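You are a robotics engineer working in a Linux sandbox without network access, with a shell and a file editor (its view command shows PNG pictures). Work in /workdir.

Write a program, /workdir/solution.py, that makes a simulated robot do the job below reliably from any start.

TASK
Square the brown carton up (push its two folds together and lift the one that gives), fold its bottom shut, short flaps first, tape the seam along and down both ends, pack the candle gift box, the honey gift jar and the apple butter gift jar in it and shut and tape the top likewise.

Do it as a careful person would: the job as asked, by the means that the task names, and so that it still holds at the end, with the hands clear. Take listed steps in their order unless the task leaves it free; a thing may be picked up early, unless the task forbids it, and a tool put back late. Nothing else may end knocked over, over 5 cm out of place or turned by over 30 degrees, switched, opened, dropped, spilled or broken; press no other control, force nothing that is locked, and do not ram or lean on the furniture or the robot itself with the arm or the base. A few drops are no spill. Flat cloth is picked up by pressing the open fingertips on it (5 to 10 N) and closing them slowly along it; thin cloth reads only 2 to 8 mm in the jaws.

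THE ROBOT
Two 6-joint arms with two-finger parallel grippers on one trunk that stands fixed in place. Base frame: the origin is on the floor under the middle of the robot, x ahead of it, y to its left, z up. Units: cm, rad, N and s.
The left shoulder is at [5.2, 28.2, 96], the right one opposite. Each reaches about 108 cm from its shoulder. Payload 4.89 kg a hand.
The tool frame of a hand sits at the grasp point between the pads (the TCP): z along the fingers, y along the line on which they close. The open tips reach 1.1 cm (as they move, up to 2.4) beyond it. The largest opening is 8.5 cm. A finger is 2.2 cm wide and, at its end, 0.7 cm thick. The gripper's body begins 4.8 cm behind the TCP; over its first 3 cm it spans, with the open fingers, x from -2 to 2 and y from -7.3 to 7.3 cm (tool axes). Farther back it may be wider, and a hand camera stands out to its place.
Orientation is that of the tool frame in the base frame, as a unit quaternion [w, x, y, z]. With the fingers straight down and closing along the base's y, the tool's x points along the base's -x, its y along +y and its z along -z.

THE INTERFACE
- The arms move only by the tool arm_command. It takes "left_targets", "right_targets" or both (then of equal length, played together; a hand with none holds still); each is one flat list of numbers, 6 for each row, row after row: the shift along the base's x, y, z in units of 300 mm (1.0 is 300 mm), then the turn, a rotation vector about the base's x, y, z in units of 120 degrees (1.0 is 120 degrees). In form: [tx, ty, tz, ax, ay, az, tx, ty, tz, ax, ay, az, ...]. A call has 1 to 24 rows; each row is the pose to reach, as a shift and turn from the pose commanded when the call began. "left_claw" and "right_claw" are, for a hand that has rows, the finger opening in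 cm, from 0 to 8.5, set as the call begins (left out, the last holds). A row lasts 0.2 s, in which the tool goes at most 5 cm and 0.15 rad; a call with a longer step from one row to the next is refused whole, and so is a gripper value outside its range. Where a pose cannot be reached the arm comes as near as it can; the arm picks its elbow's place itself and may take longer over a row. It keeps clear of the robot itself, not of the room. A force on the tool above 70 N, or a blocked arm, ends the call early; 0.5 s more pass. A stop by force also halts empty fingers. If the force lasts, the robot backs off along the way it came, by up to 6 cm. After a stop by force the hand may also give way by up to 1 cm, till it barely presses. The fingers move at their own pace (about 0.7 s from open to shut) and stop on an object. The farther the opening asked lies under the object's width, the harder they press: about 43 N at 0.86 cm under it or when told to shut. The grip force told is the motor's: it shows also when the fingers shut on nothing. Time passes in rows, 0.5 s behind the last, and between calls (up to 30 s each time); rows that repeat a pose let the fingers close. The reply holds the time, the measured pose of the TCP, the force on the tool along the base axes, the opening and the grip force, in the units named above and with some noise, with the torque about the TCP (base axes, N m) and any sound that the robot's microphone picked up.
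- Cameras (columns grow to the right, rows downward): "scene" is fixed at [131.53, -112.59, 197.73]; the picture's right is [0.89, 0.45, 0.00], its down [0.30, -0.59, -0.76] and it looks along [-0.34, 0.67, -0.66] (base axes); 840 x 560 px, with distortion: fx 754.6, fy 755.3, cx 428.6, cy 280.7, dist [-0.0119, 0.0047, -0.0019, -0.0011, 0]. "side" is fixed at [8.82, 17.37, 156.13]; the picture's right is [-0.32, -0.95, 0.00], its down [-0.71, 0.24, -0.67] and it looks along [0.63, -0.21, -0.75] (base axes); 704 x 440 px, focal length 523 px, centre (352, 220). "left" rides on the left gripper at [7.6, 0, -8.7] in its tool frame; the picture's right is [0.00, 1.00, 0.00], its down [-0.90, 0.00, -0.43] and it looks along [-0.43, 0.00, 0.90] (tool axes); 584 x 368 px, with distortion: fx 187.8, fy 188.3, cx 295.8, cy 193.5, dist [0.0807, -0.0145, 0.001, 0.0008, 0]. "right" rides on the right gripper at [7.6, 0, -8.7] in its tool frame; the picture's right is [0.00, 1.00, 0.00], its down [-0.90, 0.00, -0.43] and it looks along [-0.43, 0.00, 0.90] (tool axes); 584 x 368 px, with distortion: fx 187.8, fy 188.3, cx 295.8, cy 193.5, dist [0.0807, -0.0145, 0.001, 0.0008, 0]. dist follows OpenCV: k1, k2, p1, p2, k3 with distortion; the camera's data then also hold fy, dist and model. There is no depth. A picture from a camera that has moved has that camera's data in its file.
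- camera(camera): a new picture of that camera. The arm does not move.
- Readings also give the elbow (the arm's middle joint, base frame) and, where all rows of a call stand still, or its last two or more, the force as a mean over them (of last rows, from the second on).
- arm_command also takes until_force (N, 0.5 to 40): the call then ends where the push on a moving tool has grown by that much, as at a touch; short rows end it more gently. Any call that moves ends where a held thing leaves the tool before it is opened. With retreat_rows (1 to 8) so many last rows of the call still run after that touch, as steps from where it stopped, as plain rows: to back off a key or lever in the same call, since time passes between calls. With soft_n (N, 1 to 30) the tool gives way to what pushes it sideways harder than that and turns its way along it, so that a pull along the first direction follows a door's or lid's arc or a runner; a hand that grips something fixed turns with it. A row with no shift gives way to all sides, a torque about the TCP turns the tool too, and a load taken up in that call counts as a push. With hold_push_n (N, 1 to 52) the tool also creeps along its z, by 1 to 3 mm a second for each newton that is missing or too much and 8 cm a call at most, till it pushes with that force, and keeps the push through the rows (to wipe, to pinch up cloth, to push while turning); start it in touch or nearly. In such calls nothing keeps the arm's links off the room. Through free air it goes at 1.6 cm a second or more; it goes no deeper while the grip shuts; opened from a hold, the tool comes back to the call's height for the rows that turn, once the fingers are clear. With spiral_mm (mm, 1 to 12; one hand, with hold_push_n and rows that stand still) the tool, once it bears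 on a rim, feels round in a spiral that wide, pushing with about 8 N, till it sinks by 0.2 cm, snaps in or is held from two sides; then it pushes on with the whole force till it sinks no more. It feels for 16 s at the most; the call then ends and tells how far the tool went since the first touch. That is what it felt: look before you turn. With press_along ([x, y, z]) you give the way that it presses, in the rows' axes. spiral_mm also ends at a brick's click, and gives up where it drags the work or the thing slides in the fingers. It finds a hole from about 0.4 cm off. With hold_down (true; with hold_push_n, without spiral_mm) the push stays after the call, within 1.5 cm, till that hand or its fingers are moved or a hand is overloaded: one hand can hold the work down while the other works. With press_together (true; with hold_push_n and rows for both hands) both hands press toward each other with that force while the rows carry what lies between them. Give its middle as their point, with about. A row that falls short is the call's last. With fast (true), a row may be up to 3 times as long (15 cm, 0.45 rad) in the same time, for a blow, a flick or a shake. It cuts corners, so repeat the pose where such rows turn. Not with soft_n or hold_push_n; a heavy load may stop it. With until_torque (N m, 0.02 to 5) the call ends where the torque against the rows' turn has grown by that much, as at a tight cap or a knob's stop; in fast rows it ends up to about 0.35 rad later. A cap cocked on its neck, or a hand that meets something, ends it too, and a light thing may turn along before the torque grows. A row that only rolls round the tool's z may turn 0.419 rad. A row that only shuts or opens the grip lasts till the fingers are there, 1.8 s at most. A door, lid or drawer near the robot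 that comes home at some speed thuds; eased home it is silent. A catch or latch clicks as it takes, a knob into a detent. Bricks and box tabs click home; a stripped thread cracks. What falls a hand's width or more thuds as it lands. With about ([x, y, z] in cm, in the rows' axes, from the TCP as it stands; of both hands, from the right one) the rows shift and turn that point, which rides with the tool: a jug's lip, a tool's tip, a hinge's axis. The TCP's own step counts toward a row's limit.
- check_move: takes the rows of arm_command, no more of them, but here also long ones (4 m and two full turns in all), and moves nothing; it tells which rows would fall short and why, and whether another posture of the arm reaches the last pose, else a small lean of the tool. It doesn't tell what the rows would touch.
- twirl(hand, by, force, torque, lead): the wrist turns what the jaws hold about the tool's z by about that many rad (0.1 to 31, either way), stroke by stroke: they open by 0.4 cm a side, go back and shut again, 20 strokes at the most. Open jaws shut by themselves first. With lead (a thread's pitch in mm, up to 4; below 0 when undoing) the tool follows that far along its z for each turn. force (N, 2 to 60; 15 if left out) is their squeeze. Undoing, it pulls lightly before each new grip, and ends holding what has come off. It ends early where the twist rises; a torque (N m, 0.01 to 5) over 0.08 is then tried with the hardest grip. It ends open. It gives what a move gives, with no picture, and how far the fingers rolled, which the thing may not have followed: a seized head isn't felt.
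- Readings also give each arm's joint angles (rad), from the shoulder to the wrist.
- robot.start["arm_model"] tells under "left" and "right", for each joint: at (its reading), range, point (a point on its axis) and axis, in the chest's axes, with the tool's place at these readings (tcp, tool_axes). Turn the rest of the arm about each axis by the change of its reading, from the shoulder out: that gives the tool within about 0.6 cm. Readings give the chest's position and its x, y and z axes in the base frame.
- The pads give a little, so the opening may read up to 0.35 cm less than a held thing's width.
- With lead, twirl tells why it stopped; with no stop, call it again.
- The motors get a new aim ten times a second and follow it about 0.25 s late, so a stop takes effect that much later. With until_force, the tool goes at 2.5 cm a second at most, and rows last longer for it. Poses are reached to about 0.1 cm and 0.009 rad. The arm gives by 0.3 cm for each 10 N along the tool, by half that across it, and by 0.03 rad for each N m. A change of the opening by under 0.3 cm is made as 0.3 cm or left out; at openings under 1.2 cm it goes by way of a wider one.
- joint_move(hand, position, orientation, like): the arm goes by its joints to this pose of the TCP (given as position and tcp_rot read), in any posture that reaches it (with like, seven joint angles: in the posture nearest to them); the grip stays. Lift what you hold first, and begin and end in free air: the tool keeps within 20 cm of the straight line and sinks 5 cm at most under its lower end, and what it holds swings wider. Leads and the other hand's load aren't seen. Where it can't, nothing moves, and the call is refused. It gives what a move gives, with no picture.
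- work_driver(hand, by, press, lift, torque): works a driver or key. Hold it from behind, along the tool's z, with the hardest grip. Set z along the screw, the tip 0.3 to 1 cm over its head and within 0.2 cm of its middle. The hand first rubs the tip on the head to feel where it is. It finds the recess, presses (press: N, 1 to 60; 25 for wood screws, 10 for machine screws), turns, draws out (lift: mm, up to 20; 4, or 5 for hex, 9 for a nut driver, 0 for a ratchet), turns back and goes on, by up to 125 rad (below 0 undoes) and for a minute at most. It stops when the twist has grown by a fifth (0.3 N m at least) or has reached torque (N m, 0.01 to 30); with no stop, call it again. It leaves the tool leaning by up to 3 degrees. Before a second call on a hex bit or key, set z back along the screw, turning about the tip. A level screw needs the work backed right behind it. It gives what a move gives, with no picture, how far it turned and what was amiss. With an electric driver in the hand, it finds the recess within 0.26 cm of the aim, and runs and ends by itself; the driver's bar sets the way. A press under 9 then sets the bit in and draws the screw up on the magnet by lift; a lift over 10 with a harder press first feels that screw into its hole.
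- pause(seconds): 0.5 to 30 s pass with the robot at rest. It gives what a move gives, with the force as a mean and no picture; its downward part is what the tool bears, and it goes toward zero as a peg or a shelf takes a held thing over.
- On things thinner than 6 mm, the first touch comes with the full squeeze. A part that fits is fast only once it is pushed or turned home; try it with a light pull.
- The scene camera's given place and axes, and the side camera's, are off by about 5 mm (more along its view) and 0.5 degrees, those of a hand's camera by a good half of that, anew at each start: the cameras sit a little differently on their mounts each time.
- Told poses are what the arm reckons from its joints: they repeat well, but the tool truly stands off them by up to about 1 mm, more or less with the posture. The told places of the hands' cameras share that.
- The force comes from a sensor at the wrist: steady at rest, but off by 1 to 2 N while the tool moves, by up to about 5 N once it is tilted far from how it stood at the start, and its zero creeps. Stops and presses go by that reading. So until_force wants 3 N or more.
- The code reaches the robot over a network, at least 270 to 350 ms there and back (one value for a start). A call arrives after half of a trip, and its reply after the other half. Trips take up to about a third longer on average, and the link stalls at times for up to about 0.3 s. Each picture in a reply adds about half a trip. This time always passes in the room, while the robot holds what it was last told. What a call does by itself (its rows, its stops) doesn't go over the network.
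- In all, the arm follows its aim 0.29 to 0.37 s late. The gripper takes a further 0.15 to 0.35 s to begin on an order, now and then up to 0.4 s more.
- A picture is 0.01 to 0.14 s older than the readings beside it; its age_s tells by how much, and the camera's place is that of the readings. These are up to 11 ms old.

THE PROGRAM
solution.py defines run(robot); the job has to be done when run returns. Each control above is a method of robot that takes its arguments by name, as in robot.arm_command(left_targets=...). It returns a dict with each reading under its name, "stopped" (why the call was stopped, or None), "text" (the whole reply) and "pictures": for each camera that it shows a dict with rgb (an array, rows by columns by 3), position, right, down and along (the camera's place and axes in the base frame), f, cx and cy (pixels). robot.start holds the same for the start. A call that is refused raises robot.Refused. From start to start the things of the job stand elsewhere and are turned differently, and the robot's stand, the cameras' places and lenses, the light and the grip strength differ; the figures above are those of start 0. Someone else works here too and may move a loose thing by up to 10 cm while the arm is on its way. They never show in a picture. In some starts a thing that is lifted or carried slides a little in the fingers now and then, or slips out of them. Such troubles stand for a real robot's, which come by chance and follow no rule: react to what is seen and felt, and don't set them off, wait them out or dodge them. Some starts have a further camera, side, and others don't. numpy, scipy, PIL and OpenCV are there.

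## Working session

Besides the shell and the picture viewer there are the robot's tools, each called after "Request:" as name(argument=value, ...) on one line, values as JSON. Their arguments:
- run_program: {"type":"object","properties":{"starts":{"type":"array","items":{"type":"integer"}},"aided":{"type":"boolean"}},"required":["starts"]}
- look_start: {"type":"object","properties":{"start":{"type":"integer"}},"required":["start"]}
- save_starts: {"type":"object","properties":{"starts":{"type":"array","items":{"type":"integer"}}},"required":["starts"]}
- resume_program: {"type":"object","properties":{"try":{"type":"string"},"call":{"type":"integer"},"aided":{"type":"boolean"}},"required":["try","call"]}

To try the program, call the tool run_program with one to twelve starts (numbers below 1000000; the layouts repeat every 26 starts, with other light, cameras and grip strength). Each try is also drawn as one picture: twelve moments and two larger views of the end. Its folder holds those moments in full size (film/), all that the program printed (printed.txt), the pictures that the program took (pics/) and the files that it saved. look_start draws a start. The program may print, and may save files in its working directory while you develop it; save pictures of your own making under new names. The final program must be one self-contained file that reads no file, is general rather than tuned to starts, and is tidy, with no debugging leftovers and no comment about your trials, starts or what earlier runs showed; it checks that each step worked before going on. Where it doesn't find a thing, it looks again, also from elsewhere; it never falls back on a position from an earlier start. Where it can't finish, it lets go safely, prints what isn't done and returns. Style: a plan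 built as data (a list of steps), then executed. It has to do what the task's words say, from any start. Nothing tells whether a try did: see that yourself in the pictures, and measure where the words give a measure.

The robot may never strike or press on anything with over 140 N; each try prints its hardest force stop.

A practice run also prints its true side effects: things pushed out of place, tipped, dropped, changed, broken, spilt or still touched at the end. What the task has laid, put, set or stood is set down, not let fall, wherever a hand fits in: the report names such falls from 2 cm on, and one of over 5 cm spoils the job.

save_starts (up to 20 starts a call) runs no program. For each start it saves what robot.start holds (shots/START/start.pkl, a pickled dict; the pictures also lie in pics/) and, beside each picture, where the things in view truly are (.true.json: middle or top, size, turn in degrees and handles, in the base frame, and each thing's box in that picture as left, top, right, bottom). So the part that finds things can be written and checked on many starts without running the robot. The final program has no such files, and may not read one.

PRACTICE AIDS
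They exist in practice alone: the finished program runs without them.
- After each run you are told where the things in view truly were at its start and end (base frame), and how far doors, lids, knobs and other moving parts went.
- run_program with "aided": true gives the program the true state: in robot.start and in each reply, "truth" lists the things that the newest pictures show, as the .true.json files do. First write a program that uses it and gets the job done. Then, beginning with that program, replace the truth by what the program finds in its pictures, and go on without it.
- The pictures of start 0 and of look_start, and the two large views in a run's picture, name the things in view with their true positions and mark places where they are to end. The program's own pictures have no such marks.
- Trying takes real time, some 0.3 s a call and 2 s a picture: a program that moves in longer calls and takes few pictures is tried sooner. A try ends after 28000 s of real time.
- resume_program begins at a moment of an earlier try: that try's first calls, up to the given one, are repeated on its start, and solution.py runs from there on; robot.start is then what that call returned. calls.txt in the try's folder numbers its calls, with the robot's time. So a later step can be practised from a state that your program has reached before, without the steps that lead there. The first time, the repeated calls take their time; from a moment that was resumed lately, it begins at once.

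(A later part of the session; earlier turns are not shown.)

Request:
run_program(starts=[134,160,169,186,195,135,136,137,138,139,140,141])

```text
start 134: the program ran to its end; ended at 1368 s after 479 calls; force stops 0; side effects: none; picture: runs/092_start134/film.png
truly, at the start (base frame, cm): brown carton middle [38.5, -50.6, 74.2], turned -88.0 degrees; candle gift box middle [45.9, -13.2, 75.6], turned -161.0 degrees; brown carton inside top [33.5, -50.7, 81.8], turned -88.0 degrees; honey gift jar middle [47.9, -29.1, 77.0], turned 128.0 degrees; apple butter gift jar middle [35.1, -28.0, 77.0], turned 146.0 degrees; brown carton left wall middle [38.3, -47.0, 74.8], turned to 2.0 degrees (shut 90.0, open 0.0); brown carton back wall middle [39.0, -65.5, 75.1], turned to 178.0 degrees (shut 90.0, open 0.0); brown carton left bottom flap middle [29.4, -47.4, 74.8], turned to 0.0 degrees (shut 90.0, open 0.0); brown carton front bottom flap middle [29.1, -50.9, 74.2], turned to 0.0 degrees (shut 90.0, open 0.0); brown carton left top flap middle [47.3, -46.7, 74.8], turned to 0.0 degrees (shut 90.0, open 0.0); brown carton front top flap middle [47.9, -50.2, 74.2], turned to 0.0 degrees (shut 90.0, open 0.0); brown carton back bottom flap middle [29.6, -65.9, 75.1], turned to 0.0 degrees (shut 90.0, open 0.0); brown carton back top flap middle [48.4, -65.2, 75.1], turned to 0.0 degrees (shut 90.0, open 0.0); brown carton right wall middle [39.1, -69.1, 74.4], turned to 2.0 degrees (shut 90.0, open 0.0); brown carton right bottom flap middle [30.1, -69.4, 74.4], turned to -0.0 degrees (shut 90.0, open 0.0); brown carton right top flap middle [48.1, -68.7, 74.4], turned to -0.0 degrees (shut 90.0, open 0.0)
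truly, at the end (base frame, cm): brown carton middle [64.6, -7.4, 79.7], turned -52.0 degrees; candle gift box middle [62.4, -16.9, 76.3], turned -140.0 degrees; brown carton inside top [58.5, -12.1, 74.8], turned -52.0 degrees; honey gift jar middle [61.0, -9.7, 77.4], turned -152.0 degrees; apple butter gift jar middle [55.7, -14.0, 77.4], turned -15.0 degrees; brown carton right top flap middle [63.1, -18.2, 84.9], turned to 90.2 degrees (shut 90.0, open 0.0); brown carton back top flap middle [55.7, -14.8, 85.3], turned to 90.3 degrees (shut 90.0, open 0.0); brown carton right wall middle [65.5, -21.2, 79.7], turned to 88.2 degrees (shut 90.0, open 0.0); brown carton back wall middle [52.7, -17.2, 79.7], turned to 91.8 degrees (shut 90.0, open 0.0); brown carton front top flap middle [61.6, -9.8, 85.3], turned to 90.3 degrees (shut 90.0, open 0.0); leaflet middle [74.6, -66.4, 87.3], turned -81.0 degrees; brown carton left top flap middle [54.3, -6.4, 84.9], turned to 90.5 degrees (shut 90.0, open 0.0); brown carton back bottom flap middle [55.7, -14.8, 74.2], turned to 90.0 degrees (shut 90.0, open 0.0)
truly, parts that move: brown carton left wall turns from 90 (shut) to 0 (open) degrees: 2 at the start, 2 to 133.8 on the way, 88.2 at the end; brown carton back wall turns from 90 (shut) to 0 (open) degrees: 178 at the start, 46.2 to 178 on the way, 91.8 at the end; brown carton left bottom flap turns from 90 (shut) to 0 (open) degrees: 0 at the start, 0 to 154.2 on the way, 90.6 at the end; brown carton front bottom flap turns from 90 (shut) to 0 (open) degrees: 0 at the start, 0 to 90.4 on the way, 90 at the end; brown carton left top flap turns from 90 (shut) to 0 (open) degrees: 0 at the start, 0 to 149.1 on the way, 90.5 at the end; brown carton front top flap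 turns from 90 (shut) to 0 (open) degrees: 0 at the start, -78.9 to 90.3 on the way, 90.3 at the end; brown carton back bottom flap turns from 90 (shut) to 0 (open) degrees: 0 at the start, 0 to 90.4 on the way, 90 at the end; brown carton back top flap turns from 90 (shut) to 0 (open) degrees: 0 at the start, -79.3 to 90.3 on the way, 90.3 at the end
The carton is packed and taped.

start 160: the program ran to its end; ended at 1352 s after 478 calls; force stops 0; side effects: none; picture: runs/092_start160/film.png
truly, at the start (base frame, cm): brown carton middle [38.5, -50.5, 74.2], turned -88.0 degrees; candle gift box middle [45.9, -13.2, 75.6], turned -161.0 degrees; brown carton inside top [33.5, -50.7, 81.8], turned -88.0 degrees; honey gift jar middle [47.9, -29.1, 77.0], turned 128.0 degrees; apple butter gift jar middle [35.1, -27.9, 77.0], turned 146.0 degrees; brown carton left wall middle [38.4, -47.0, 74.8], turned to 2.0 degrees (shut 90.0, open 0.0); brown carton back wall middle [39.0, -65.5, 75.1], turned to 178.0 degrees (shut 90.0, open 0.0); brown carton left top flap middle [47.4, -46.7, 74.8], turned to 0.0 degrees (shut 90.0, open 0.0); brown carton front top flap middle [47.9, -50.2, 74.2], turned to 0.0 degrees (shut 90.0, open 0.0); brown carton back top flap middle [48.4, -65.2, 75.1], turned to 0.0 degrees (shut 90.0, open 0.0); brown carton left bottom flap middle [29.4, -47.4, 74.8], turned to 0.0 degrees (shut 90.0, open 0.0); brown carton front bottom flap middle [29.1, -50.9, 74.2], turned to 0.0 degrees (shut 90.0, open 0.0); brown carton right wall middle [39.2, -69.0, 74.4], turned to 2.0 degrees (shut 90.0, open 0.0); brown carton back bottom flap middle [29.7, -65.9, 75.1], turned to 0.0 degrees (shut 90.0, open 0.0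); brown carton right top flap middle [48.1, -68.7, 74.4], turned to -0.0 degrees (shut 90.0, open 0.0); brown carton right bottom flap middle [30.2, -69.4, 74.4], turned to -0.0 degrees (shut 90.0, open 0.0)
truly, at the end (base frame, cm): brown carton middle [63.4, -7.0, 79.7], turned -51.0 degrees; candle gift box middle [61.8, -16.2, 76.3], turned -139.0 degrees; brown carton inside top [57.4, -11.8, 74.8], turned -51.0 degrees; honey gift jar middle [60.3, -9.0, 77.4], turned -152.0 degrees; apple butter gift jar middle [54.7, -13.5, 77.4], turned -15.0 degrees; brown carton right top flap middle [62.0, -17.6, 84.8], turned to 91.3 degrees (shut 90.0, open 0.0); brown carton back top flap middle [54.4, -14.3, 85.3], turned to 90.3 degrees (shut 90.0, open 0.0); brown carton right wall middle [64.3, -20.6, 79.7], turned to 89.5 degrees (shut 90.0, open 0.0); brown carton back wall middle [51.4, -16.7, 79.7], turned to 90.5 degrees (shut 90.0, open 0.0); brown carton front top flap middle [60.4, -9.4, 85.3], turned to 90.3 degrees (shut 90.0, open 0.0); leaflet middle [74.7, -66.3, 87.3], turned -81.0 degrees; brown carton left top flap middle [52.8, -6.1, 84.9], turned to 90.7 degrees (shut 90.0, open 0.0); brown carton back bottom flap middle [54.4, -14.3, 74.2], turned to 90.0 degrees (shut 90.0, open 0.0)
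truly, parts that move: brown carton left wall turns from 90 (shut) to 0 (open) degrees: 2 at the start, 2 to 133.4 on the way, 89.5 at the end; brown carton back wall turns from 90 (shut) to 0 (open) degrees: 178 at the start, 46.6 to 178 on the way, 90.5 at the end; brown carton left top flap turns from 90 (shut) to 0 (open) degrees: 0 at the start, 0 to 148 on the way, 90.7 at the end; brown carton front top flap turns from 90 (shut) to 0 (open) degrees: 0 at the start, -78.5 to 90.4 on the way, 90.3 at the end; brown carton back top flap turns from 90 (shut) to 0 (open) degrees: 0 at the start, -80.2 to 90.4 on the way, 90.3 at the end; brown carton left bottom flap turns from 90 (shut) to 0 (open) degrees: 0 at the start, 0 to 150 on the way, 89.7 at the end; brown carton front bottom flap turns from 90 (shut) to 0 (open) degrees: 0 at the start, 0 to 90.4 on the way, 90 at the end; brown carton right wall turns from 90 (shut) to 0 (open) degrees: 2 at the start, 2 to 133.4 on the way, 89.5 at the end
The carton is packed and taped.

start 169: the program ran to its end; ended at 1304 s after 470 calls; force stops 0; side effects: none; picture: runs/092_start169/film.png
truly, at the start (base frame, cm): brown carton middle [36.3, -54.7, 74.2], turned -90.0 degrees; candle gift box middle [60.2, -21.0, 75.6], turned -92.0 degrees; brown carton inside top [31.3, -54.7, 81.8], turned -90.0 degrees; honey gift jar middle [47.4, -32.5, 77.0], turned 12.0 degrees; apple butter gift jar middle [38.7, -28.5, 77.0], turned 140.0 degrees; brown carton left wall middle [36.3, -51.2, 74.8], turned to 2.0 degrees (shut 90.0, open 0.0); brown carton left top flap middle [45.3, -51.2, 74.8], turned to 0.0 degrees (shut 90.0, open 0.0); brown carton front top flap middle [45.7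, -54.8, 74.2], turned to 0.0 degrees (shut 90.0, open 0.0); brown carton left bottom flap middle [27.3, -51.2, 74.8], turned to 0.0 degrees (shut 90.0, open 0.0); brown carton front bottom flap middle [26.9, -54.7, 74.2], turned to 0.0 degrees (shut 90.0, open 0.0); brown carton back wall middle [36.2, -69.7, 75.1], turned to 178.0 degrees (shut 90.0, open 0.0); brown carton back top flap middle [45.6, -69.8, 75.1], turned to 0.0 degrees (shut 90.0, open 0.0); brown carton back bottom flap middle [26.9, -69.7, 75.1], turned to 0.0 degrees (shut 90.0, open 0.0); brown carton right wall middle [36.2, -73.3, 74.4], turned to 2.0 degrees (shut 90.0, open 0.0); brown carton right top flap middle [45.2, -73.3, 74.4], turned to -0.0 degrees (shut 90.0, open 0.0); brown carton right bottom flap middle [27.2, -73.2, 74.4], turned to -0.0 degrees (shut 90.0, open 0.0)
truly, at the end (base frame, cm): brown carton middle [64.4, -11.7, 79.7], turned -57.0 degrees; candle gift box middle [61.4, -20.1, 76.3], turned 33.0 degrees; brown carton inside top [57.9, -15.8, 74.8], turned -57.0 degrees; honey gift jar middle [61.1, -12.9, 77.4], turned 109.0 degrees; apple butter gift jar middle [55.1, -16.7, 77.4], turned 10.0 degrees; brown carton right top flap middle [61.9, -22.0, 84.9], turned to 90.2 degrees (shut 90.0, open 0.0); brown carton back top flap middle [54.7, -17.9, 85.3], turned to 90.3 degrees (shut 90.0, open 0.0); brown carton right wall middle [63.9, -25.3, 79.7], turned to 89.9 degrees (shut 90.0, open 0.0); brown carton back wall middle [51.5, -20.0, 79.7], turned to 90.1 degrees (shut 90.0, open 0.0); brown carton front top flap middle [61.2, -13.7, 85.3], turned to 90.3 degrees (shut 90.0, open 0.0); brown carton left top flap middle [54.0, -9.6, 84.9], turned to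 91.0 degrees (shut 90.0, open 0.0); brown carton back bottom flap middle [54.7, -17.9, 74.2], turned to 90.0 degrees (shut 90.0, open 0.0); brown carton front bottom flap middle [61.2, -13.7, 74.2], turned to 90.0 degrees (shut 90.0, open 0.0)
truly, parts that move: brown carton left wall turns from 90 (shut) to 0 (open) degrees: 2 at the start, 2 to 133.9 on the way, 89.9 at the end; brown carton left top flap turns from 90 (shut) to 0 (open) degrees: 0 at the start, 0 to 149.9 on the way, 91 at the end; brown carton front top flap turns from 90 (shut) to 0 (open) degrees: 0 at the start, -79.4 to 90.4 on the way, 90.3 at the end; brown carton left bottom flap turns from 90 (shut) to 0 (open) degrees: 0 at the start, 0 to 148.7 on the way, 89.7 at the end; brown carton front bottom flap turns from 90 (shut) to 0 (open) degrees: 0 at the start, 0 to 90.4 on the way, 90 at the end; brown carton back wall turns from 90 (shut) to 0 (open) degrees: 178 at the start, 46.1 to 178 on the way, 90.1 at the end; brown carton back top flap turns from 90 (shut) to 0 (open) degrees: 0 at the start, -80.3 to 90.4 on the way, 90.3 at the end; brown carton back bottom flap turns from 90 (shut) to 0 (open) degrees: 0 at the start, 0 to 90.4 on the way, 90 at the end
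The carton is packed and taped.

start 186: the program ran to its end; ended at 1379 s after 478 calls; force stops 0; side effects: none; picture: runs/092_start186/film.png
truly, at the start (base frame, cm): brown carton middle [38.5, -50.5, 74.2], turned -88.0 degrees; candle gift box middle [45.9, -13.2, 75.6], turned -161.0 degrees; brown carton inside top [33.5, -50.7, 81.8], turned -88.0 degrees; honey gift jar middle [47.9, -29.1, 77.0], turned 128.0 degrees; apple butter gift jar middle [35.1, -27.9, 77.0], turned 146.0 degrees; brown carton front top flap middle [47.9, -50.2, 74.2], turned to 0.0 degrees (shut 90.0, open 0.0); brown carton left top flap middle [47.4, -46.7, 74.8], turned to 0.0 degrees (shut 90.0, open 0.0); brown carton back top flap middle [48.4, -65.2, 75.1], turned to 0.0 degrees (shut 90.0, open 0.0); brown carton right top flap middle [48.1, -68.7, 74.4], turned to -0.0 degrees (shut 90.0, open 0.0); brown carton left wall middle [38.4, -47.0, 74.8], turned to 2.0 degrees (shut 90.0, open 0.0); brown carton back wall middle [39.0, -65.5, 75.1], turned to 178.0 degrees (shut 90.0, open 0.0); leaflet middle [74.7, -66.3, 87.3], turned -81.0 degrees; brown carton right wall middle [39.2, -69.0, 74.4], turned to 2.0 degrees (shut 90.0, open 0.0); brown carton left bottom flap middle [29.4, -47.4, 74.8], turned to 0.0 degrees (shut 90.0, open 0.0); brown carton front bottom flap middle [29.1, -50.9, 74.2], turned to 0.0 degrees (shut 90.0, open 0.0); brown carton back bottom flap middle [29.7, -65.9, 75.1], turned to 0.0 degrees (shut 90.0, open 0.0)
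truly, at the end (base frame, cm): brown carton middle [63.9, -6.6, 79.7], turned -51.0 degrees; candle gift box middle [62.0, -15.9, 76.3], turned -139.0 degrees; honey gift jar middle [60.5, -8.7, 77.4], turned -152.0 degrees; apple butter gift jar middle [55.6, -12.8, 77.4], turned 6.0 degrees; brown carton right top flap middle [62.7, -17.3, 84.9], turned to 90.6 degrees (shut 90.0, open 0.0); brown carton back top flap middle [55.1, -14.1, 85.3], turned to 90.3 degrees (shut 90.0, open 0.0); brown carton right wall middle [65.1, -20.3, 79.7], turned to 89.1 degrees (shut 90.0, open 0.0); brown carton back wall middle [52.2, -16.5, 79.7], turned to 90.9 degrees (shut 90.0, open 0.0); leaflet middle [74.7, -66.3, 87.3], turned -81.0 degrees; brown carton front top flap middle [61.0, -9.1, 85.3], turned to 90.4 degrees (shut 90.0, open 0.0); brown carton left top flap middle [53.4, -5.8, 84.8], turned to 91.2 degrees (shut 90.0, open 0.0); brown carton back bottom flap middle [55.1, -14.1, 74.2], turned to 90.0 degrees (shut 90.0, open 0.0)
truly, parts that move: brown carton front top flap turns from 90 (shut) to 0 (open) degrees: 0 at the start, -78.5 to 90.4 on the way, 90.4 at the end; brown carton left top flap turns from 90 (shut) to 0 (open) degrees: 0 at the start, 0 to 150.3 on the way, 91.2 at the end; brown carton back top flap turns from 90 (shut) to 0 (open) degrees: 0 at the start, -80.1 to 90.4 on the way, 90.3 at the end; brown carton right top flap turns from 90 (shut) to 0 (open) degrees: -0 at the start, -0 to 147.7 on the way, 90.6 at the end; brown carton left wall turns from 90 (shut) to 0 (open) degrees: 2 at the start, 2 to 133.7 on the way, 89.1 at the end; brown carton back wall turns from 90 (shut) to 0 (open) degrees: 178 at the start, 46.3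 to 178 on the way, 90.9 at the end; brown carton right wall turns from 90 (shut) to 0 (open) degrees: 2 at the start, 2 to 133.7 on the way, 89.1 at the end; brown carton left bottom flap turns from 90 (shut) to 0 (open) degrees: 0 at the start, 0 to 152.9 on the way, 90.1 at the end
The carton is packed and taped.

start 195: the program ran to its end; ended at 1394 s after 501 calls; force stops 0; side effects: none; picture: runs/092_start195/film.png
truly, at the start (base frame, cm): brown carton middle [36.3, -54.7, 74.2], turned -90.0 degrees; candle gift box middle [60.2, -21.0, 75.6], turned -92.0 degrees; brown carton inside top [31.3, -54.7, 81.8], turned -90.0 degrees; honey gift jar middle [47.4, -32.5, 77.0], turned 12.0 degrees; apple butter gift jar middle [38.7, -28.5, 77.0], turned 140.0 degrees; brown carton front top flap middle [45.7, -54.8, 74.2], turned to 0.0 degrees (shut 90.0, open 0.0); brown carton left top flap middle [45.3, -51.2, 74.8], turned to 0.0 degrees (shut 90.0, open 0.0); brown carton back top flap middle [45.6, -69.8, 75.1], turned to 0.0 degrees (shut 90.0, open 0.0); brown carton left wall middle [36.3, -51.2, 74.8], turned to 2.0 degrees (shut 90.0, open 0.0); brown carton back wall middle [36.2, -69.7, 75.1], turned to 178.0 degrees (shut 90.0, open 0.0); brown carton right top flap middle [45.2, -73.3, 74.4], turned to -0.0 degrees (shut 90.0, open 0.0); brown carton right wall middle [36.2, -73.3, 74.4], turned to 2.0 degrees (shut 90.0, open 0.0); brown carton left bottom flap middle [27.3, -51.2, 74.8], turned to 0.0 degrees (shut 90.0, open 0.0); brown carton front bottom flap middle [26.9, -54.7, 74.2], turned to 0.0 degrees (shut 90.0, open 0.0); brown carton back bottom flap middle [26.9, -69.7, 75.1], turned to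 0.0 degrees (shut 90.0, open 0.0); brown carton right bottom flap middle [27.2, -73.2, 74.4], turned to -0.0 degrees (shut 90.0, open 0.0)
truly, at the end (base frame, cm): brown carton middle [63.8, -12.1, 79.7], turned -56.0 degrees; candle gift box middle [61.5, -21.2, 76.3], turned -145.0 degrees; brown carton inside top [57.4, -16.4, 74.8], turned -56.0 degrees; honey gift jar middle [60.6, -14.1, 77.4], turned 8.0 degrees; apple butter gift jar middle [54.9, -17.8, 77.4], turned 9.0 degrees; brown carton right top flap middle [61.6, -22.7, 84.7], turned to 92.5 degrees (shut 90.0, open 0.0); brown carton back top flap middle [54.4, -18.8, 85.3], turned to 90.4 degrees (shut 90.0, open 0.0); brown carton right wall middle [63.7, -25.8, 79.7], turned to 89.0 degrees (shut 90.0, open 0.0); brown carton back wall middle [51.2, -20.9, 79.7], turned to 91.0 degrees (shut 90.0, open 0.0); brown carton front top flap middle [60.6, -14.3, 85.3], turned to 90.3 degrees (shut 90.0, open 0.0); brown carton left top flap middle [53.4, -10.4, 84.9], turned to 90.9 degrees (shut 90.0, open 0.0); brown carton back bottom flap middle [54.4, -18.8, 74.2], turned to 90.0 degrees (shut 90.0, open 0.0); brown carton front bottom flap middle [60.6, -14.3, 74.2], turned to 90.0 degrees (shut 90.0, open 0.0); brown carton left wall middle [51.2, -7.3, 79.7], turned to 89.0 degrees (shut 90.0, open 0.0)
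truly, parts that move: brown carton front top flap turns from 90 (shut) to 0 (open) degrees: 0 at the start, -80.5 to 90.3 on the way, 90.3 at the end; brown carton left top flap turns from 90 (shut) to 0 (open) degrees: 0 at the start, 0 to 146.7 on the way, 90.9 at the end; brown carton back top flap turns from 90 (shut) to 0 (open) degrees: 0 at the start, -78.2 to 90.4 on the way, 90.4 at the end; brown carton left wall turns from 90 (shut) to 0 (open) degrees: 2 at the start, 2 to 134.5 on the way, 89 at the end; brown carton back wall turns from 90 (shut) to 0 (open) degrees: 178 at the start, 45.5 to 178 on the way, 91 at the end; brown carton right top flap turns from 90 (shut) to 0 (open) degrees: -0 at the start, -0 to 152.3 on the way, 92.5 at the end; brown carton right wall turns from 90 (shut) to 0 (open) degrees: 2 at the start, 2 to 134.5 on the way, 89 at the end; brown carton left bottom flap turns from 90 (shut) to 0 (open) degrees: 0 at the start, 0 to 147.3 on the way, 89.7 at the end
pack the honey gift jar: the honey gift jar is no longer under the hand
The carton is packed and taped.

start 135: the program ran to its end; ended at 1526 s after 577 calls; force stops 0; side effects: none; picture: runs/092_start135/film.png
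truly, at the start (base frame, cm): brown carton middle [74.1, -10.1, 74.2], turned -44.0 degrees; candle gift box middle [66.8, 16.4, 75.6], turned -161.0 degrees; brown carton inside top [70.6, -13.6, 81.8], turned -44.0 degrees; honey gift jar middle [70.0, 31.6, 77.0], turned 102.0 degrees; apple butter gift jar middle [50.4, 12.0, 77.0], turned -52.0 degrees; brown carton left bottom flap middle [65.3, -14.1, 74.8], turned to 0.0 degrees (shut 90.0, open 0.0); brown carton front bottom flap middle [67.5, -16.8, 74.2], turned to 0.0 degrees (shut 90.0, open 0.0); brown carton left wall middle [71.6, -7.6, 74.8], turned to 2.0 degrees (shut 90.0, open 0.0); brown carton back bottom flap middle [78.2, -27.3, 75.1], turned to 0.0 degrees (shut 90.0, open 0.0); brown carton right bottom flap middle [81.0, -29.5, 74.4], turned to -0.0 degrees (shut 90.0, open 0.0); brown carton back wall middle [84.8, -20.6, 75.1], turned to 178.0 degrees (shut 90.0, open 0.0); brown carton left top flap middle [77.8, -1.2, 74.8], turned to 0.0 degrees (shut 90.0, open 0.0); brown carton front top flap middle [80.6, -3.4, 74.2], turned to 0.0 degrees (shut 90.0, open 0.0); brown carton right wall middle [87.3, -23.0, 74.4], turned to 2.0 degrees (shut 90.0, open 0.0)
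truly, at the end (base frame, cm): brown carton middle [73.0, 0.0, 79.7], turned -48.0 degrees; candle gift box middle [70.9, -9.1, 76.3], turned -137.0 degrees; honey gift jar middle [69.3, -2.1, 77.4], turned 145.0 degrees; apple butter gift jar middle [64.0, -7.1, 77.4], turned -169.0 degrees; brown carton back top flap middle [64.5, -7.9, 85.3], turned to 90.3 degrees (shut 90.0, open 0.0); brown carton right top flap middle [72.3, -10.7, 84.9], turned to 90.0 degrees (shut 90.0, open 0.0); brown carton back wall middle [61.7, -10.5, 79.7], turned to 90.7 degrees (shut 90.0, open 0.0); brown carton right wall middle [74.9, -13.6, 79.7], turned to 89.3 degrees (shut 90.0, open 0.0)
truly, parts that move: brown carton left bottom flap turns from 90 (shut) to 0 (open) degrees: 0 at the start, 0 to 144.7 on the way, 89.7 at the end; brown carton front bottom flap turns from 90 (shut) to 0 (open) degrees: 0 at the start, 0 to 90.4 on the way, 90 at the end; brown carton left wall turns from 90 (shut) to 0 (open) degrees: 2 at the start, 2 to 134 on the way, 89.3 at the end; brown carton back bottom flap turns from 90 (shut) to 0 (open) degrees: 0 at the start, 0 to 90.4 on the way, 90 at the end; brown carton right bottom flap turns from 90 (shut) to 0 (open) degrees: -0 at the start, -0 to 155.7 on the way, 89.7 at the end; brown carton back wall turns from 90 (shut) to 0 (open) degrees: 178 at the start, 46 to 178 on the way, 90.7 at the end; brown carton left top flap turns from 90 (shut) to 0 (open) degrees: 0 at the start, 0 to 153.9 on the way, 93.5 at the end; brown carton front top flap turns from 90 (shut) to 0 (open) degrees: 0 at the start, -78.9 to 90.3 on the way, 90.3 at the end
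tape the bottom: the tape gun has slipped from the right hand
tape the bottom: a pose was out of reach
tape the bottom: a pose was out of reach
The carton is packed and taped.

start 136: the program ran to its end; ended at 1284 s after 501 calls; force stops 0; side effects: none; picture: runs/092_start136/film.png
truly, at the start (base frame, cm): brown carton middle [79.3, -7.2, 74.2], turned 62.0 degrees; candle gift box middle [59.8, 24.4, 75.6], turned 75.0 degrees; brown carton inside top [83.7, -9.6, 81.8], turned 62.0 degrees; honey gift jar middle [61.4, 6.6, 77.0], turned 134.0 degrees; apple butter gift jar middle [52.7, 15.2, 77.0], turned -134.0 degrees; brown carton left top flap middle [69.7, -6.0, 74.8], turned to 0.0 degrees (shut 90.0, open 0.0); brown carton left wall middle [77.6, -10.3, 74.8], turned to 2.0 degrees (shut 90.0, open 0.0); brown carton front top flap middle [71.1, -2.7, 74.2], turned to 0.0 degrees (shut 90.0, open 0.0); brown carton right top flap middle [80.2, 13.4, 74.4], turned to -0.0 degrees (shut 90.0, open 0.0); brown carton back top flap middle [78.2, 10.5, 75.1], turned to 0.0 degrees (shut 90.0, open 0.0); brown carton left bottom flap middle [85.6, -14.6, 74.8], turned to 0.0 degrees (shut 90.0, open 0.0); brown carton front bottom flap middle [87.6, -11.7, 74.2], turned to 0.0 degrees (shut 90.0, open 0.0); brown carton back wall middle [86.4, 6.0, 75.1], turned to 178.0 degrees (shut 90.0, open 0.0)
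truly, at the end (base frame, cm): brown carton middle [73.0, 0.2, 79.7], turned -47.0 degrees; candle gift box middle [71.7, -9.2, 76.3], turned 45.0 degrees; brown carton inside top [67.4, -5.1, 74.8], turned -47.0 degrees; honey gift jar middle [69.7, -2.2, 77.4], turned -161.0 degrees; apple butter gift jar middle [64.7, -7.2, 77.4], turned 106.0 degrees; brown carton back top flap middle [64.7, -7.8, 85.3], turned to 90.3 degrees (shut 90.0, open 0.0); brown carton right top flap middle [72.5, -10.5, 84.9], turned to 90.6 degrees (shut 90.0, open 0.0); brown carton back wall middle [61.9, -10.4, 79.7], turned to 90.6 degrees (shut 90.0, open 0.0)
truly, parts that move: brown carton left top flap turns from 90 (shut) to 0 (open) degrees: 0 at the start, 0 to 147.8 on the way, 90.3 at the end; brown carton left wall turns from 90 (shut) to 0 (open) degrees: 2 at the start, 2 to 133.4 on the way, 89.4 at the end; brown carton front top flap turns from 90 (shut) to 0 (open) degrees: 0 at the start, -79 to 90.3 on the way, 90.3 at the end; brown carton right top flap turns from 90 (shut) to 0 (open) degrees: -0 at the start, -0.1 to 149.3 on the way, 90.6 at the end; brown carton back top flap turns from 90 (shut) to 0 (open) degrees: 0 at the start, -78.5 to 90.4 on the way, 90.3 at the end; brown carton left bottom flap turns from 90 (shut) to 0 (open) degrees: 0 at the start, 0 to 148.5 on the way, 89.7 at the end; brown carton front bottom flap turns from 90 (shut) to 0 (open) degrees: 0 at the start, 0 to 90.4 on the way, 90 at the end; brown carton back wall turns from 90 (shut) to 0 (open) degrees: 178 at the start, 46.6 to 178 on the way, 90.6 at the end
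pack the apple butter gift jar: the apple butter gift jar is no longer under the hand
The carton is packed and taped.

start 137: the program ran to its end; ended at 1188 s after 467 calls; force stops 0; side effects: none; picture: runs/092_start137/film.png
truly, at the start (base frame, cm): brown carton middle [81.8, -18.4, 74.2], turned -38.0 degrees; candle gift box middle [78.0, 9.3, 75.6], turned 51.0 degrees; brown carton inside top [78.8, -22.4, 81.8], turned -38.0 degrees; honey gift jar middle [54.8, 8.7, 77.0], turned 113.0 degrees; apple butter gift jar middle [65.8, 1.8, 77.0], turned -21.0 degrees; brown carton left bottom flap middle [73.5, -23.4, 74.8], turned to 0.0 degrees (shut 90.0, open 0.0); brown carton front bottom flap middle [76.1, -25.9, 74.2], turned to 0.0 degrees (shut 90.0, open 0.0); brown carton back bottom flap middle [87.9, -35.0, 75.1], turned to 0.0 degrees (shut 90.0, open 0.0); brown carton right bottom flap middle [90.9, -36.9, 74.4], turned to -0.0 degrees (shut 90.0, open 0.0); brown carton left wall middle [79.0, -16.3, 74.8], turned to 2.0 degrees (shut 90.0, open 0.0); brown carton back wall middle [93.7, -27.6, 75.1], turned to 178.0 degrees (shut 90.0, open 0.0); brown carton right wall middle [96.5, -29.7, 74.4], turned to 2.0 degrees (shut 90.0, open 0.0); brown carton left top flap middle [84.5, -9.2, 74.8], turned to 0.0 degrees (shut 90.0, open 0.0); brown carton front top flap middle [87.5, -11.0, 74.2], turned to 0.0 degrees (shut 90.0, open 0.0); brown carton back top flap middle [99.4, -20.2, 75.1], turned to 0.0 degrees (shut 90.0, open 0.0)
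truly, at the end (base frame, cm): brown carton middle [72.9, -0.3, 79.7], turned -48.0 degrees; candle gift box middle [70.9, -10.3, 76.3], turned 43.0 degrees; brown carton inside top [67.1, -5.4, 74.8], turned -48.0 degrees; honey gift jar middle [69.3, -3.2, 77.4], turned 173.0 degrees; apple butter gift jar middle [64.2, -7.7, 77.4], turned -138.0 degrees; brown carton back top flap middle [64.6, -8.3, 85.3], turned to 90.3 degrees (shut 90.0, open 0.0); brown carton right top flap middle [72.1, -11.2, 84.9], turned to 90.5 degrees (shut 90.0, open 0.0); brown carton back wall middle [61.7, -10.9, 79.7], turned to 91.9 degrees (shut 90.0, open 0.0); brown carton right wall middle [74.7, -13.9, 79.7], turned to 88.1 degrees (shut 90.0, open 0.0)
truly, parts that move: brown carton left bottom flap turns from 90 (shut) to 0 (open) degrees: 0 at the start, 0 to 155.9 on the way, 91.8 at the end; brown carton front bottom flap turns from 90 (shut) to 0 (open) degrees: 0 at the start, 0 to 90.5 on the way, 90 at the end; brown carton back bottom flap turns from 90 (shut) to 0 (open) degrees: 0 at the start, 0 to 90.4 on the way, 90 at the end; brown carton right bottom flap turns from 90 (shut) to 0 (open) degrees: -0 at the start, -0.1 to 145.8 on the way, 89.7 at the end; brown carton left wall turns from 90 (shut) to 0 (open) degrees: 2 at the start, 2 to 132.3 on the way, 88.1 at the end; brown carton back wall turns from 90 (shut) to 0 (open) degrees: 178 at the start, 47.7 to 178 on the way, 91.9 at the end; brown carton right wall turns from 90 (shut) to 0 (open) degrees: 2 at the start, 2 to 132.3 on the way, 88.1 at the end; brown carton left top flap turns from 90 (shut) to 0 (open) degrees: 0 at the start, 0 to 148.1 on the way, 90.2 at the end
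The carton is packed and taped.

start 138: the program ran to its end; ended at 1174 s after 447 calls; force stops 0; side effects: none; picture: runs/092_start138/film.png
truly, at the start (base frame, cm): brown carton middle [76.7, -11.7, 74.2], turned -45.0 degrees; candle gift box middle [55.6, 14.8, 75.6], turned 95.0 degrees; brown carton inside top [73.2, -15.2, 81.8], turned -45.0 degrees; honey gift jar middle [52.5, -12.9, 77.0], turned -116.0 degrees; apple butter gift jar middle [49.5, 2.4, 77.0], turned 84.0 degrees; brown carton back bottom flap middle [80.7, -28.9, 75.1], turned to 0.0 degrees (shut 90.0, open 0.0); brown carton front bottom flap middle [70.1, -18.3, 74.2], turned to 0.0 degrees (shut 90.0, open 0.0); brown carton right bottom flap middle [83.4, -31.1, 74.4], turned to -0.0 degrees (shut 90.0, open 0.0); brown carton left bottom flap middle [67.9, -15.5, 74.8], turned to 0.0 degrees (shut 90.0, open 0.0); brown carton back wall middle [87.3, -22.3, 75.1], turned to 178.0 degrees (shut 90.0, open 0.0); brown carton right wall middle [89.8, -24.8, 74.4], turned to 2.0 degrees (shut 90.0, open 0.0); brown carton left wall middle [74.2, -9.2, 74.8], turned to 2.0 degrees (shut 90.0, open 0.0)
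truly, at the end (base frame, cm): brown carton middle [71.3, -3.1, 79.7], turned -49.0 degrees; candle gift box middle [69.6, -12.8, 76.3], turned -138.0 degrees; brown carton inside top [65.6, -8.2, 74.8], turned -49.0 degrees; honey gift jar middle [67.7, -5.5, 77.4], turned -56.0 degrees; apple butter gift jar middle [62.7, -9.8, 77.4], turned -37.0 degrees; brown carton back top flap middle [62.8, -11.0, 85.3], turned to 90.3 degrees (shut 90.0, open 0.0); brown carton right top flap middle [70.5, -13.9, 84.9], turned to 90.4 degrees (shut 90.0, open 0.0); brown carton back wall middle [60.0, -13.5, 79.7], turned to 91.0 degrees (shut 90.0, open 0.0); brown carton right wall middle [73.0, -16.7, 79.7], turned to 89.0 degrees (shut 90.0, open 0.0); brown carton front top flap middle [68.5, -5.7, 85.3], turned to 90.3 degrees (shut 90.0, open 0.0)
truly, parts that move: brown carton back bottom flap turns from 90 (shut) to 0 (open) degrees: 0 at the start, 0 to 90.4 on the way, 90 at the end; brown carton front bottom flap turns from 90 (shut) to 0 (open) degrees: 0 at the start, 0 to 90.5 on the way, 90 at the end; brown carton right bottom flap turns from 90 (shut) to 0 (open) degrees: -0 at the start, -0.1 to 146.8 on the way, 89.7 at the end; brown carton left bottom flap turns from 90 (shut) to 0 (open) degrees: 0 at the start, 0 to 153.3 on the way, 89.9 at the end; brown carton back wall turns from 90 (shut) to 0 (open) degrees: 178 at the start, 47.4 to 178 on the way, 91 at the end; brown carton right wall turns from 90 (shut) to 0 (open) degrees: 2 at the start, 2 to 132.6 on the way, 89 at the end; brown carton left wall turns from 90 (shut) to 0 (open) degrees: 2 at the start, 2 to 132.6 on the way, 89 at the end; brown carton right top flap turns from 90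 (shut) to 0 (open) degrees: -0 at the start, -0 to 145.7 on the way, 90.4 at the end
The carton is packed and taped.

start 139: the program ran to its end; ended at 1230 s after 466 calls; force stops 0; side effects: none; picture: runs/092_start139/film.png
truly, at the start (base frame, cm): brown carton middle [70.9, -8.2, 74.2], turned -29.0 degrees; candle gift box middle [86.1, 10.3, 75.6], turned -159.0 degrees; brown carton inside top [68.5, -12.6, 81.8], turned -29.0 degrees; honey gift jar middle [64.2, 12.8, 77.0], turned -163.0 degrees; apple butter gift jar middle [54.4, 17.3, 77.0], turned -157.0 degrees; brown carton back bottom flap middle [79.5, -23.6, 75.1], turned to 0.0 degrees (shut 90.0, open 0.0); brown carton front bottom flap middle [66.4, -16.5, 74.2], turned to 0.0 degrees (shut 90.0, open 0.0); brown carton right bottom flap middle [82.8, -25.0, 74.4], turned to -0.0 degrees (shut 90.0, open 0.0); brown carton left bottom flap middle [63.5, -14.4, 74.8], turned to 0.0 degrees (shut 90.0, open 0.0); brown carton left top flap middle [72.1, 1.4, 74.8], turned to 0.0 degrees (shut 90.0, open 0.0); brown carton back wall middle [84.0, -15.4, 75.1], turned to 178.0 degrees (shut 90.0, open 0.0); brown carton front top flap middle [75.4, 0.0, 74.2], turned to 0.0 degrees (shut 90.0, open 0.0); brown carton right wall middle [87.1, -17.1, 74.4], turned to 2.0 degrees (shut 90.0, open 0.0); brown carton left wall middle [67.8, -6.5, 74.8], turned to 2.0 degrees (shut 90.0, open 0.0); brown carton back top flap middle [88.5, -7.2, 75.1], turned to 0.0 degrees (shut 90.0, open 0.0); brown carton right top flap middle [91.4, -9.2, 74.4], turned to -0.0 degrees (shut 90.0, open 0.0)
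truly, at the end (base frame, cm): brown carton middle [71.8, -2.4, 79.7], turned -46.0 degrees; candle gift box middle [70.5, -12.6, 76.3], turned 47.0 degrees; brown carton inside top [66.2, -7.8, 74.8], turned -46.0 degrees; honey gift jar middle [68.5, -5.7, 77.4], turned -84.0 degrees; apple butter gift jar middle [63.9, -10.3, 77.4], turned 94.0 degrees; brown carton back top flap middle [63.6, -10.6, 85.3], turned to 90.4 degrees (shut 90.0, open 0.0); brown carton right top flap middle [71.4, -13.2, 84.7], turned to 93.2 degrees (shut 90.0, open 0.0); brown carton back wall middle [60.9, -13.3, 79.7], turned to 91.0 degrees (shut 90.0, open 0.0); brown carton right wall middle [74.1, -15.9, 79.7], turned to 89.0 degrees (shut 90.0, open 0.0)
truly, parts that move: brown carton back bottom flap turns from 90 (shut) to 0 (open) degrees: 0 at the start, 0 to 90.4 on the way, 90 at the end; brown carton front bottom flap turns from 90 (shut) to 0 (open) degrees: 0 at the start, 0 to 90.4 on the way, 90 at the end; brown carton right bottom flap turns from 90 (shut) to 0 (open) degrees: -0 at the start, -0.1 to 153.4 on the way, 89.7 at the end; brown carton left bottom flap turns from 90 (shut) to 0 (open) degrees: 0 at the start, 0 to 146.9 on the way, 89.7 at the end; brown carton left top flap turns from 90 (shut) to 0 (open) degrees: 0 at the start, 0 to 146.1 on the way, 91.4 at the end; brown carton back wall turns from 90 (shut) to 0 (open) degrees: 178 at the start, 47.5 to 178 on the way, 91 at the end; brown carton front top flap turns from 90 (shut) to 0 (open) degrees: 0 at the start, -79.9 to 90.4 on the way, 90.4 at the end; brown carton right wall turns from 90 (shut) to 0 (open) degrees: 2 at the start, 2 to 132.5 on the way, 89 at the end
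The carton is packed and taped.

start 140: the program ran to its end; ended at 1182 s after 449 calls; force stops 0; side effects: none; picture: runs/092_start140/film.png
truly, at the start (base frame, cm): brown carton middle [79.6, -11.6, 74.2], turned -73.0 degrees; candle gift box middle [67.3, 4.6, 75.6], turned -43.0 degrees; brown carton inside top [74.8, -13.1, 81.8], turned -73.0 degrees; honey gift jar middle [75.3, 9.3, 77.0], turned -157.0 degrees; apple butter gift jar middle [52.2, 2.6, 77.0], turned -158.0 degrees; brown carton back bottom flap middle [75.1, -28.7, 75.1], turned to 0.0 degrees (shut 90.0, open 0.0); brown carton right bottom flap middle [76.5, -31.9, 74.4], turned to -0.0 degrees (shut 90.0, open 0.0); brown carton back wall middle [84.1, -25.9, 75.1], turned to 178.0 degrees (shut 90.0, open 0.0); brown carton right wall middle [85.1, -29.3, 74.4], turned to 2.0 degrees (shut 90.0, open 0.0); brown carton front bottom flap middle [70.6, -14.4, 74.2], turned to 0.0 degrees (shut 90.0, open 0.0); brown carton left bottom flap middle [69.9, -10.9, 74.8], turned to 0.0 degrees (shut 90.0, open 0.0); leaflet middle [102.4, 22.5, 87.3], turned -44.0 degrees; brown carton back top flap middle [93.0, -23.1, 75.1], turned to 0.0 degrees (shut 90.0, open 0.0); brown carton right top flap middle [93.7, -26.5, 74.4], turned to -0.0 degrees (shut 90.0, open 0.0); brown carton left wall middle [78.5, -8.2, 74.8], turned to 2.0 degrees (shut 90.0, open 0.0)
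truly, at the end (base frame, cm): brown carton middle [70.8, -4.3, 79.7], turned -46.0 degrees; candle gift box middle [69.3, -14.0, 76.3], turned -135.0 degrees; brown carton inside top [65.3, -9.6, 74.8], turned -46.0 degrees; honey gift jar middle [67.4, -7.1, 77.4], turned -154.0 degrees; apple butter gift jar middle [62.6, -11.7, 77.4], turned 87.0 degrees; brown carton back top flap middle [62.7, -12.5, 85.3], turned to 90.3 degrees (shut 90.0, open 0.0); brown carton right top flap middle [70.4, -15.1, 84.8], turned to 91.2 degrees (shut 90.0, open 0.0); brown carton back wall middle [59.9, -15.1, 79.7], turned to 91.1 degrees (shut 90.0, open 0.0); brown carton right wall middle [73.1, -17.8, 79.7], turned to 88.9 degrees (shut 90.0, open 0.0); brown carton front top flap middle [68.1, -6.9, 85.3], turned to 90.3 degrees (shut 90.0, open 0.0); brown carton left top flap middle [60.3, -4.3, 84.9], turned to 90.7 degrees (shut 90.0, open 0.0)
truly, parts that move: brown carton back bottom flap turns from 90 (shut) to 0 (open) degrees: 0 at the start, 0 to 90.4 on the way, 90 at the end; brown carton right bottom flap turns from 90 (shut) to 0 (open) degrees: -0 at the start, -0 to 148.9 on the way, 89.7 at the end; brown carton back wall turns from 90 (shut) to 0 (open) degrees: 178 at the start, 45.9 to 178 on the way, 91.1 at the end; brown carton right wall turns from 90 (shut) to 0 (open) degrees: 2 at the start, 2 to 134.1 on the way, 88.9 at the end; brown carton front bottom flap turns from 90 (shut) to 0 (open) degrees: 0 at the start, 0 to 90.4 on the way, 90 at the end; brown carton left bottom flap turns from 90 (shut) to 0 (open) degrees: 0 at the start, 0 to 151.7 on the way, 89.7 at the end; brown carton back top flap turns from 90 (shut) to 0 (open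) degrees: 0 at the start, -79.4 to 90.4 on the way, 90.3 at the end; brown carton right top flap turns from 90 (shut) to 0 (open) degrees: -0 at the start, -0 to 150.2 on the way, 91.2 at the end
The carton is packed and taped.

start 141: the program ran to its end; ended at 1166 s after 433 calls; force stops 0; side effects: none; picture: runs/092_start141/film.png
truly, at the start (base frame, cm): brown carton middle [76.7, -12.5, 74.2], turned -37.0 degrees; candle gift box middle [59.9, 10.0, 75.6], turned -35.0 degrees; brown carton inside top [73.7, -16.4, 81.8], turned -37.0 degrees; honey gift jar middle [64.0, 26.8, 77.0], turned 2.0 degrees; apple butter gift jar middle [49.7, -5.1, 77.0], turned 83.0 degrees; brown carton left bottom flap middle [68.5, -17.5, 74.8], turned to 0.0 degrees (shut 90.0, open 0.0); brown carton front bottom flap middle [71.1, -19.9, 74.2], turned to 0.0 degrees (shut 90.0, open 0.0); brown carton left wall middle [73.9, -10.3, 74.8], turned to 2.0 degrees (shut 90.0, open 0.0)
truly, at the end (base frame, cm): brown carton middle [71.3, -3.1, 79.7], turned -49.0 degrees; candle gift box middle [69.5, -13.0, 76.3], turned 41.0 degrees; brown carton inside top [65.5, -8.1, 74.8], turned -49.0 degrees; honey gift jar middle [67.6, -5.5, 77.4], turned 41.0 degrees; apple butter gift jar middle [62.7, -9.7, 77.4], turned -17.0 degrees; brown carton back top flap middle [62.8, -11.0, 85.3], turned to 90.3 degrees (shut 90.0, open 0.0); brown carton right top flap middle [70.4, -13.9, 84.9], turned to 90.0 degrees (shut 90.0, open 0.0); brown carton back wall middle [59.9, -13.5, 79.7], turned to 91.5 degrees (shut 90.0, open 0.0); brown carton right wall middle [72.9, -16.8, 79.7], turned to 88.5 degrees (shut 90.0, open 0.0);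 brown carton front top flap middle [68.4, -5.6, 85.3], turned to 90.3 degrees (shut 90.0, open 0.0)
truly, parts that move: brown carton left bottom flap turns from 90 (shut) to 0 (open) degrees: 0 at the start, 0 to 154.2 on the way, 90 at the end; brown carton front bottom flap turns from 90 (shut) to 0 (open) degrees: 0 at the start, 0 to 90.5 on the way, 90 at the end; brown carton left wall turns from 90 (shut) to 0 (open) degrees: 2 at the start, 2 to 133.8 on the way, 88.5 at the end; brown carton back bottom flap turns from 90 (shut) to 0 (open) degrees: 0 at the start, 0 to 90.4 on the way, 90 at the end; brown carton back wall turns from 90 (shut) to 0 (open) degrees: 178 at the start, 46.2 to 178 on the way, 91.5 at the end; brown carton back top flap turns from 90 (shut) to 0 (open) degrees: 0 at the start, -79.9 to 90.3 on the way, 90.3 at the end; brown carton left top flap turns from 90 (shut) to 0 (open) degrees: 0 at the start, 0 to 152.5 on the way, 92.7 at the end; brown carton front top flap turns from 90 (shut) to 0 (open) degrees: 0 at the start, -78.7 to 90.3 on the way, 90.3 at the end
The carton is packed and taped.
```

```bash
cd /workdir; cp solution.py tmp/solution_092.py; cmp solution.py runs/092_start135/solution.py && echo same; cat tmp/ends2.py | head -60; python3 tmp/ends2.py 092_start134 092_start160 092_start169 092_start186 092_start195 092_start135 092_start136 092_start137 092_start138 092_start139 092_start140 092_start141
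```

```text
same
# ends2.py prefix: sheets of the bottom tape (bot.png), the top tape (top.png) and the packed gifts (in.png)
import sys,glob,json,os,cv2,numpy as np
def num(f): return int(os.path.basename(f).split('_')[0])
def pos(f): return np.array(json.load(open(f[:-4]+'.json'))['position'])
def tile(d,f,box=(20,280,170,420)):
    im=cv2.imread(f)[box[0]:box[1],box[2]:box[3]].copy()
    cv2.putText(im,os.path.basename(d)[9:]+':'+str(num(f)),(2,14),0,.45,(0,255,255),1); return im
def sheet(name,rows,n):
    while len(rows)%n: rows.append(rows[0]*0)
    cv2.imwrite('/workdir/tmp/'+name,np.vstack([np.hstack(rows[i:i+n]) for i in range(0,len(rows),n)]))
bot,top,ins=[],[],[]
for d in [d for a in sys.argv[1:] for d in sorted(glob.glob('/workdir/runs/%s*'%a))]:
    fs=sorted(glob.glob(d+'/pics/*.png'),key=num)
    pairs=[(a,b) for a,b in zip(fs,fs[1:]) if 'left' in a[-9:] and 'right' in b[-10:] and num(b)-num(a)<=2 and abs(pos(a)[2]-pos(b)[2])<1.5 and 35<np.linalg.norm(pos(a)-pos(b))<75 and pos(a)[2]<118]
    gaps=[i for i in range(1,len(pairs)) if num(pairs[i][0])-num(pairs[i-1][0])>70 and 105.5<pos(pairs[i-1][0])[2]<110 and i>3]
    bot.append(np.hstack([tile(d,f) for f in pairs[gaps[0]]])); top.append(np.hstack([tile(d,f) for f in pairs[-1]]))
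    last=[p for p in pairs if 102.6<pos(p[0])[2]<106][-1]
    ins.append(tile(d,fs[fs.index(last[0])-1],(40,300,140,460)))
sheet('bot.png',bot,3); sheet('top.png',top,3); sheet('in.png',ins,4)
```

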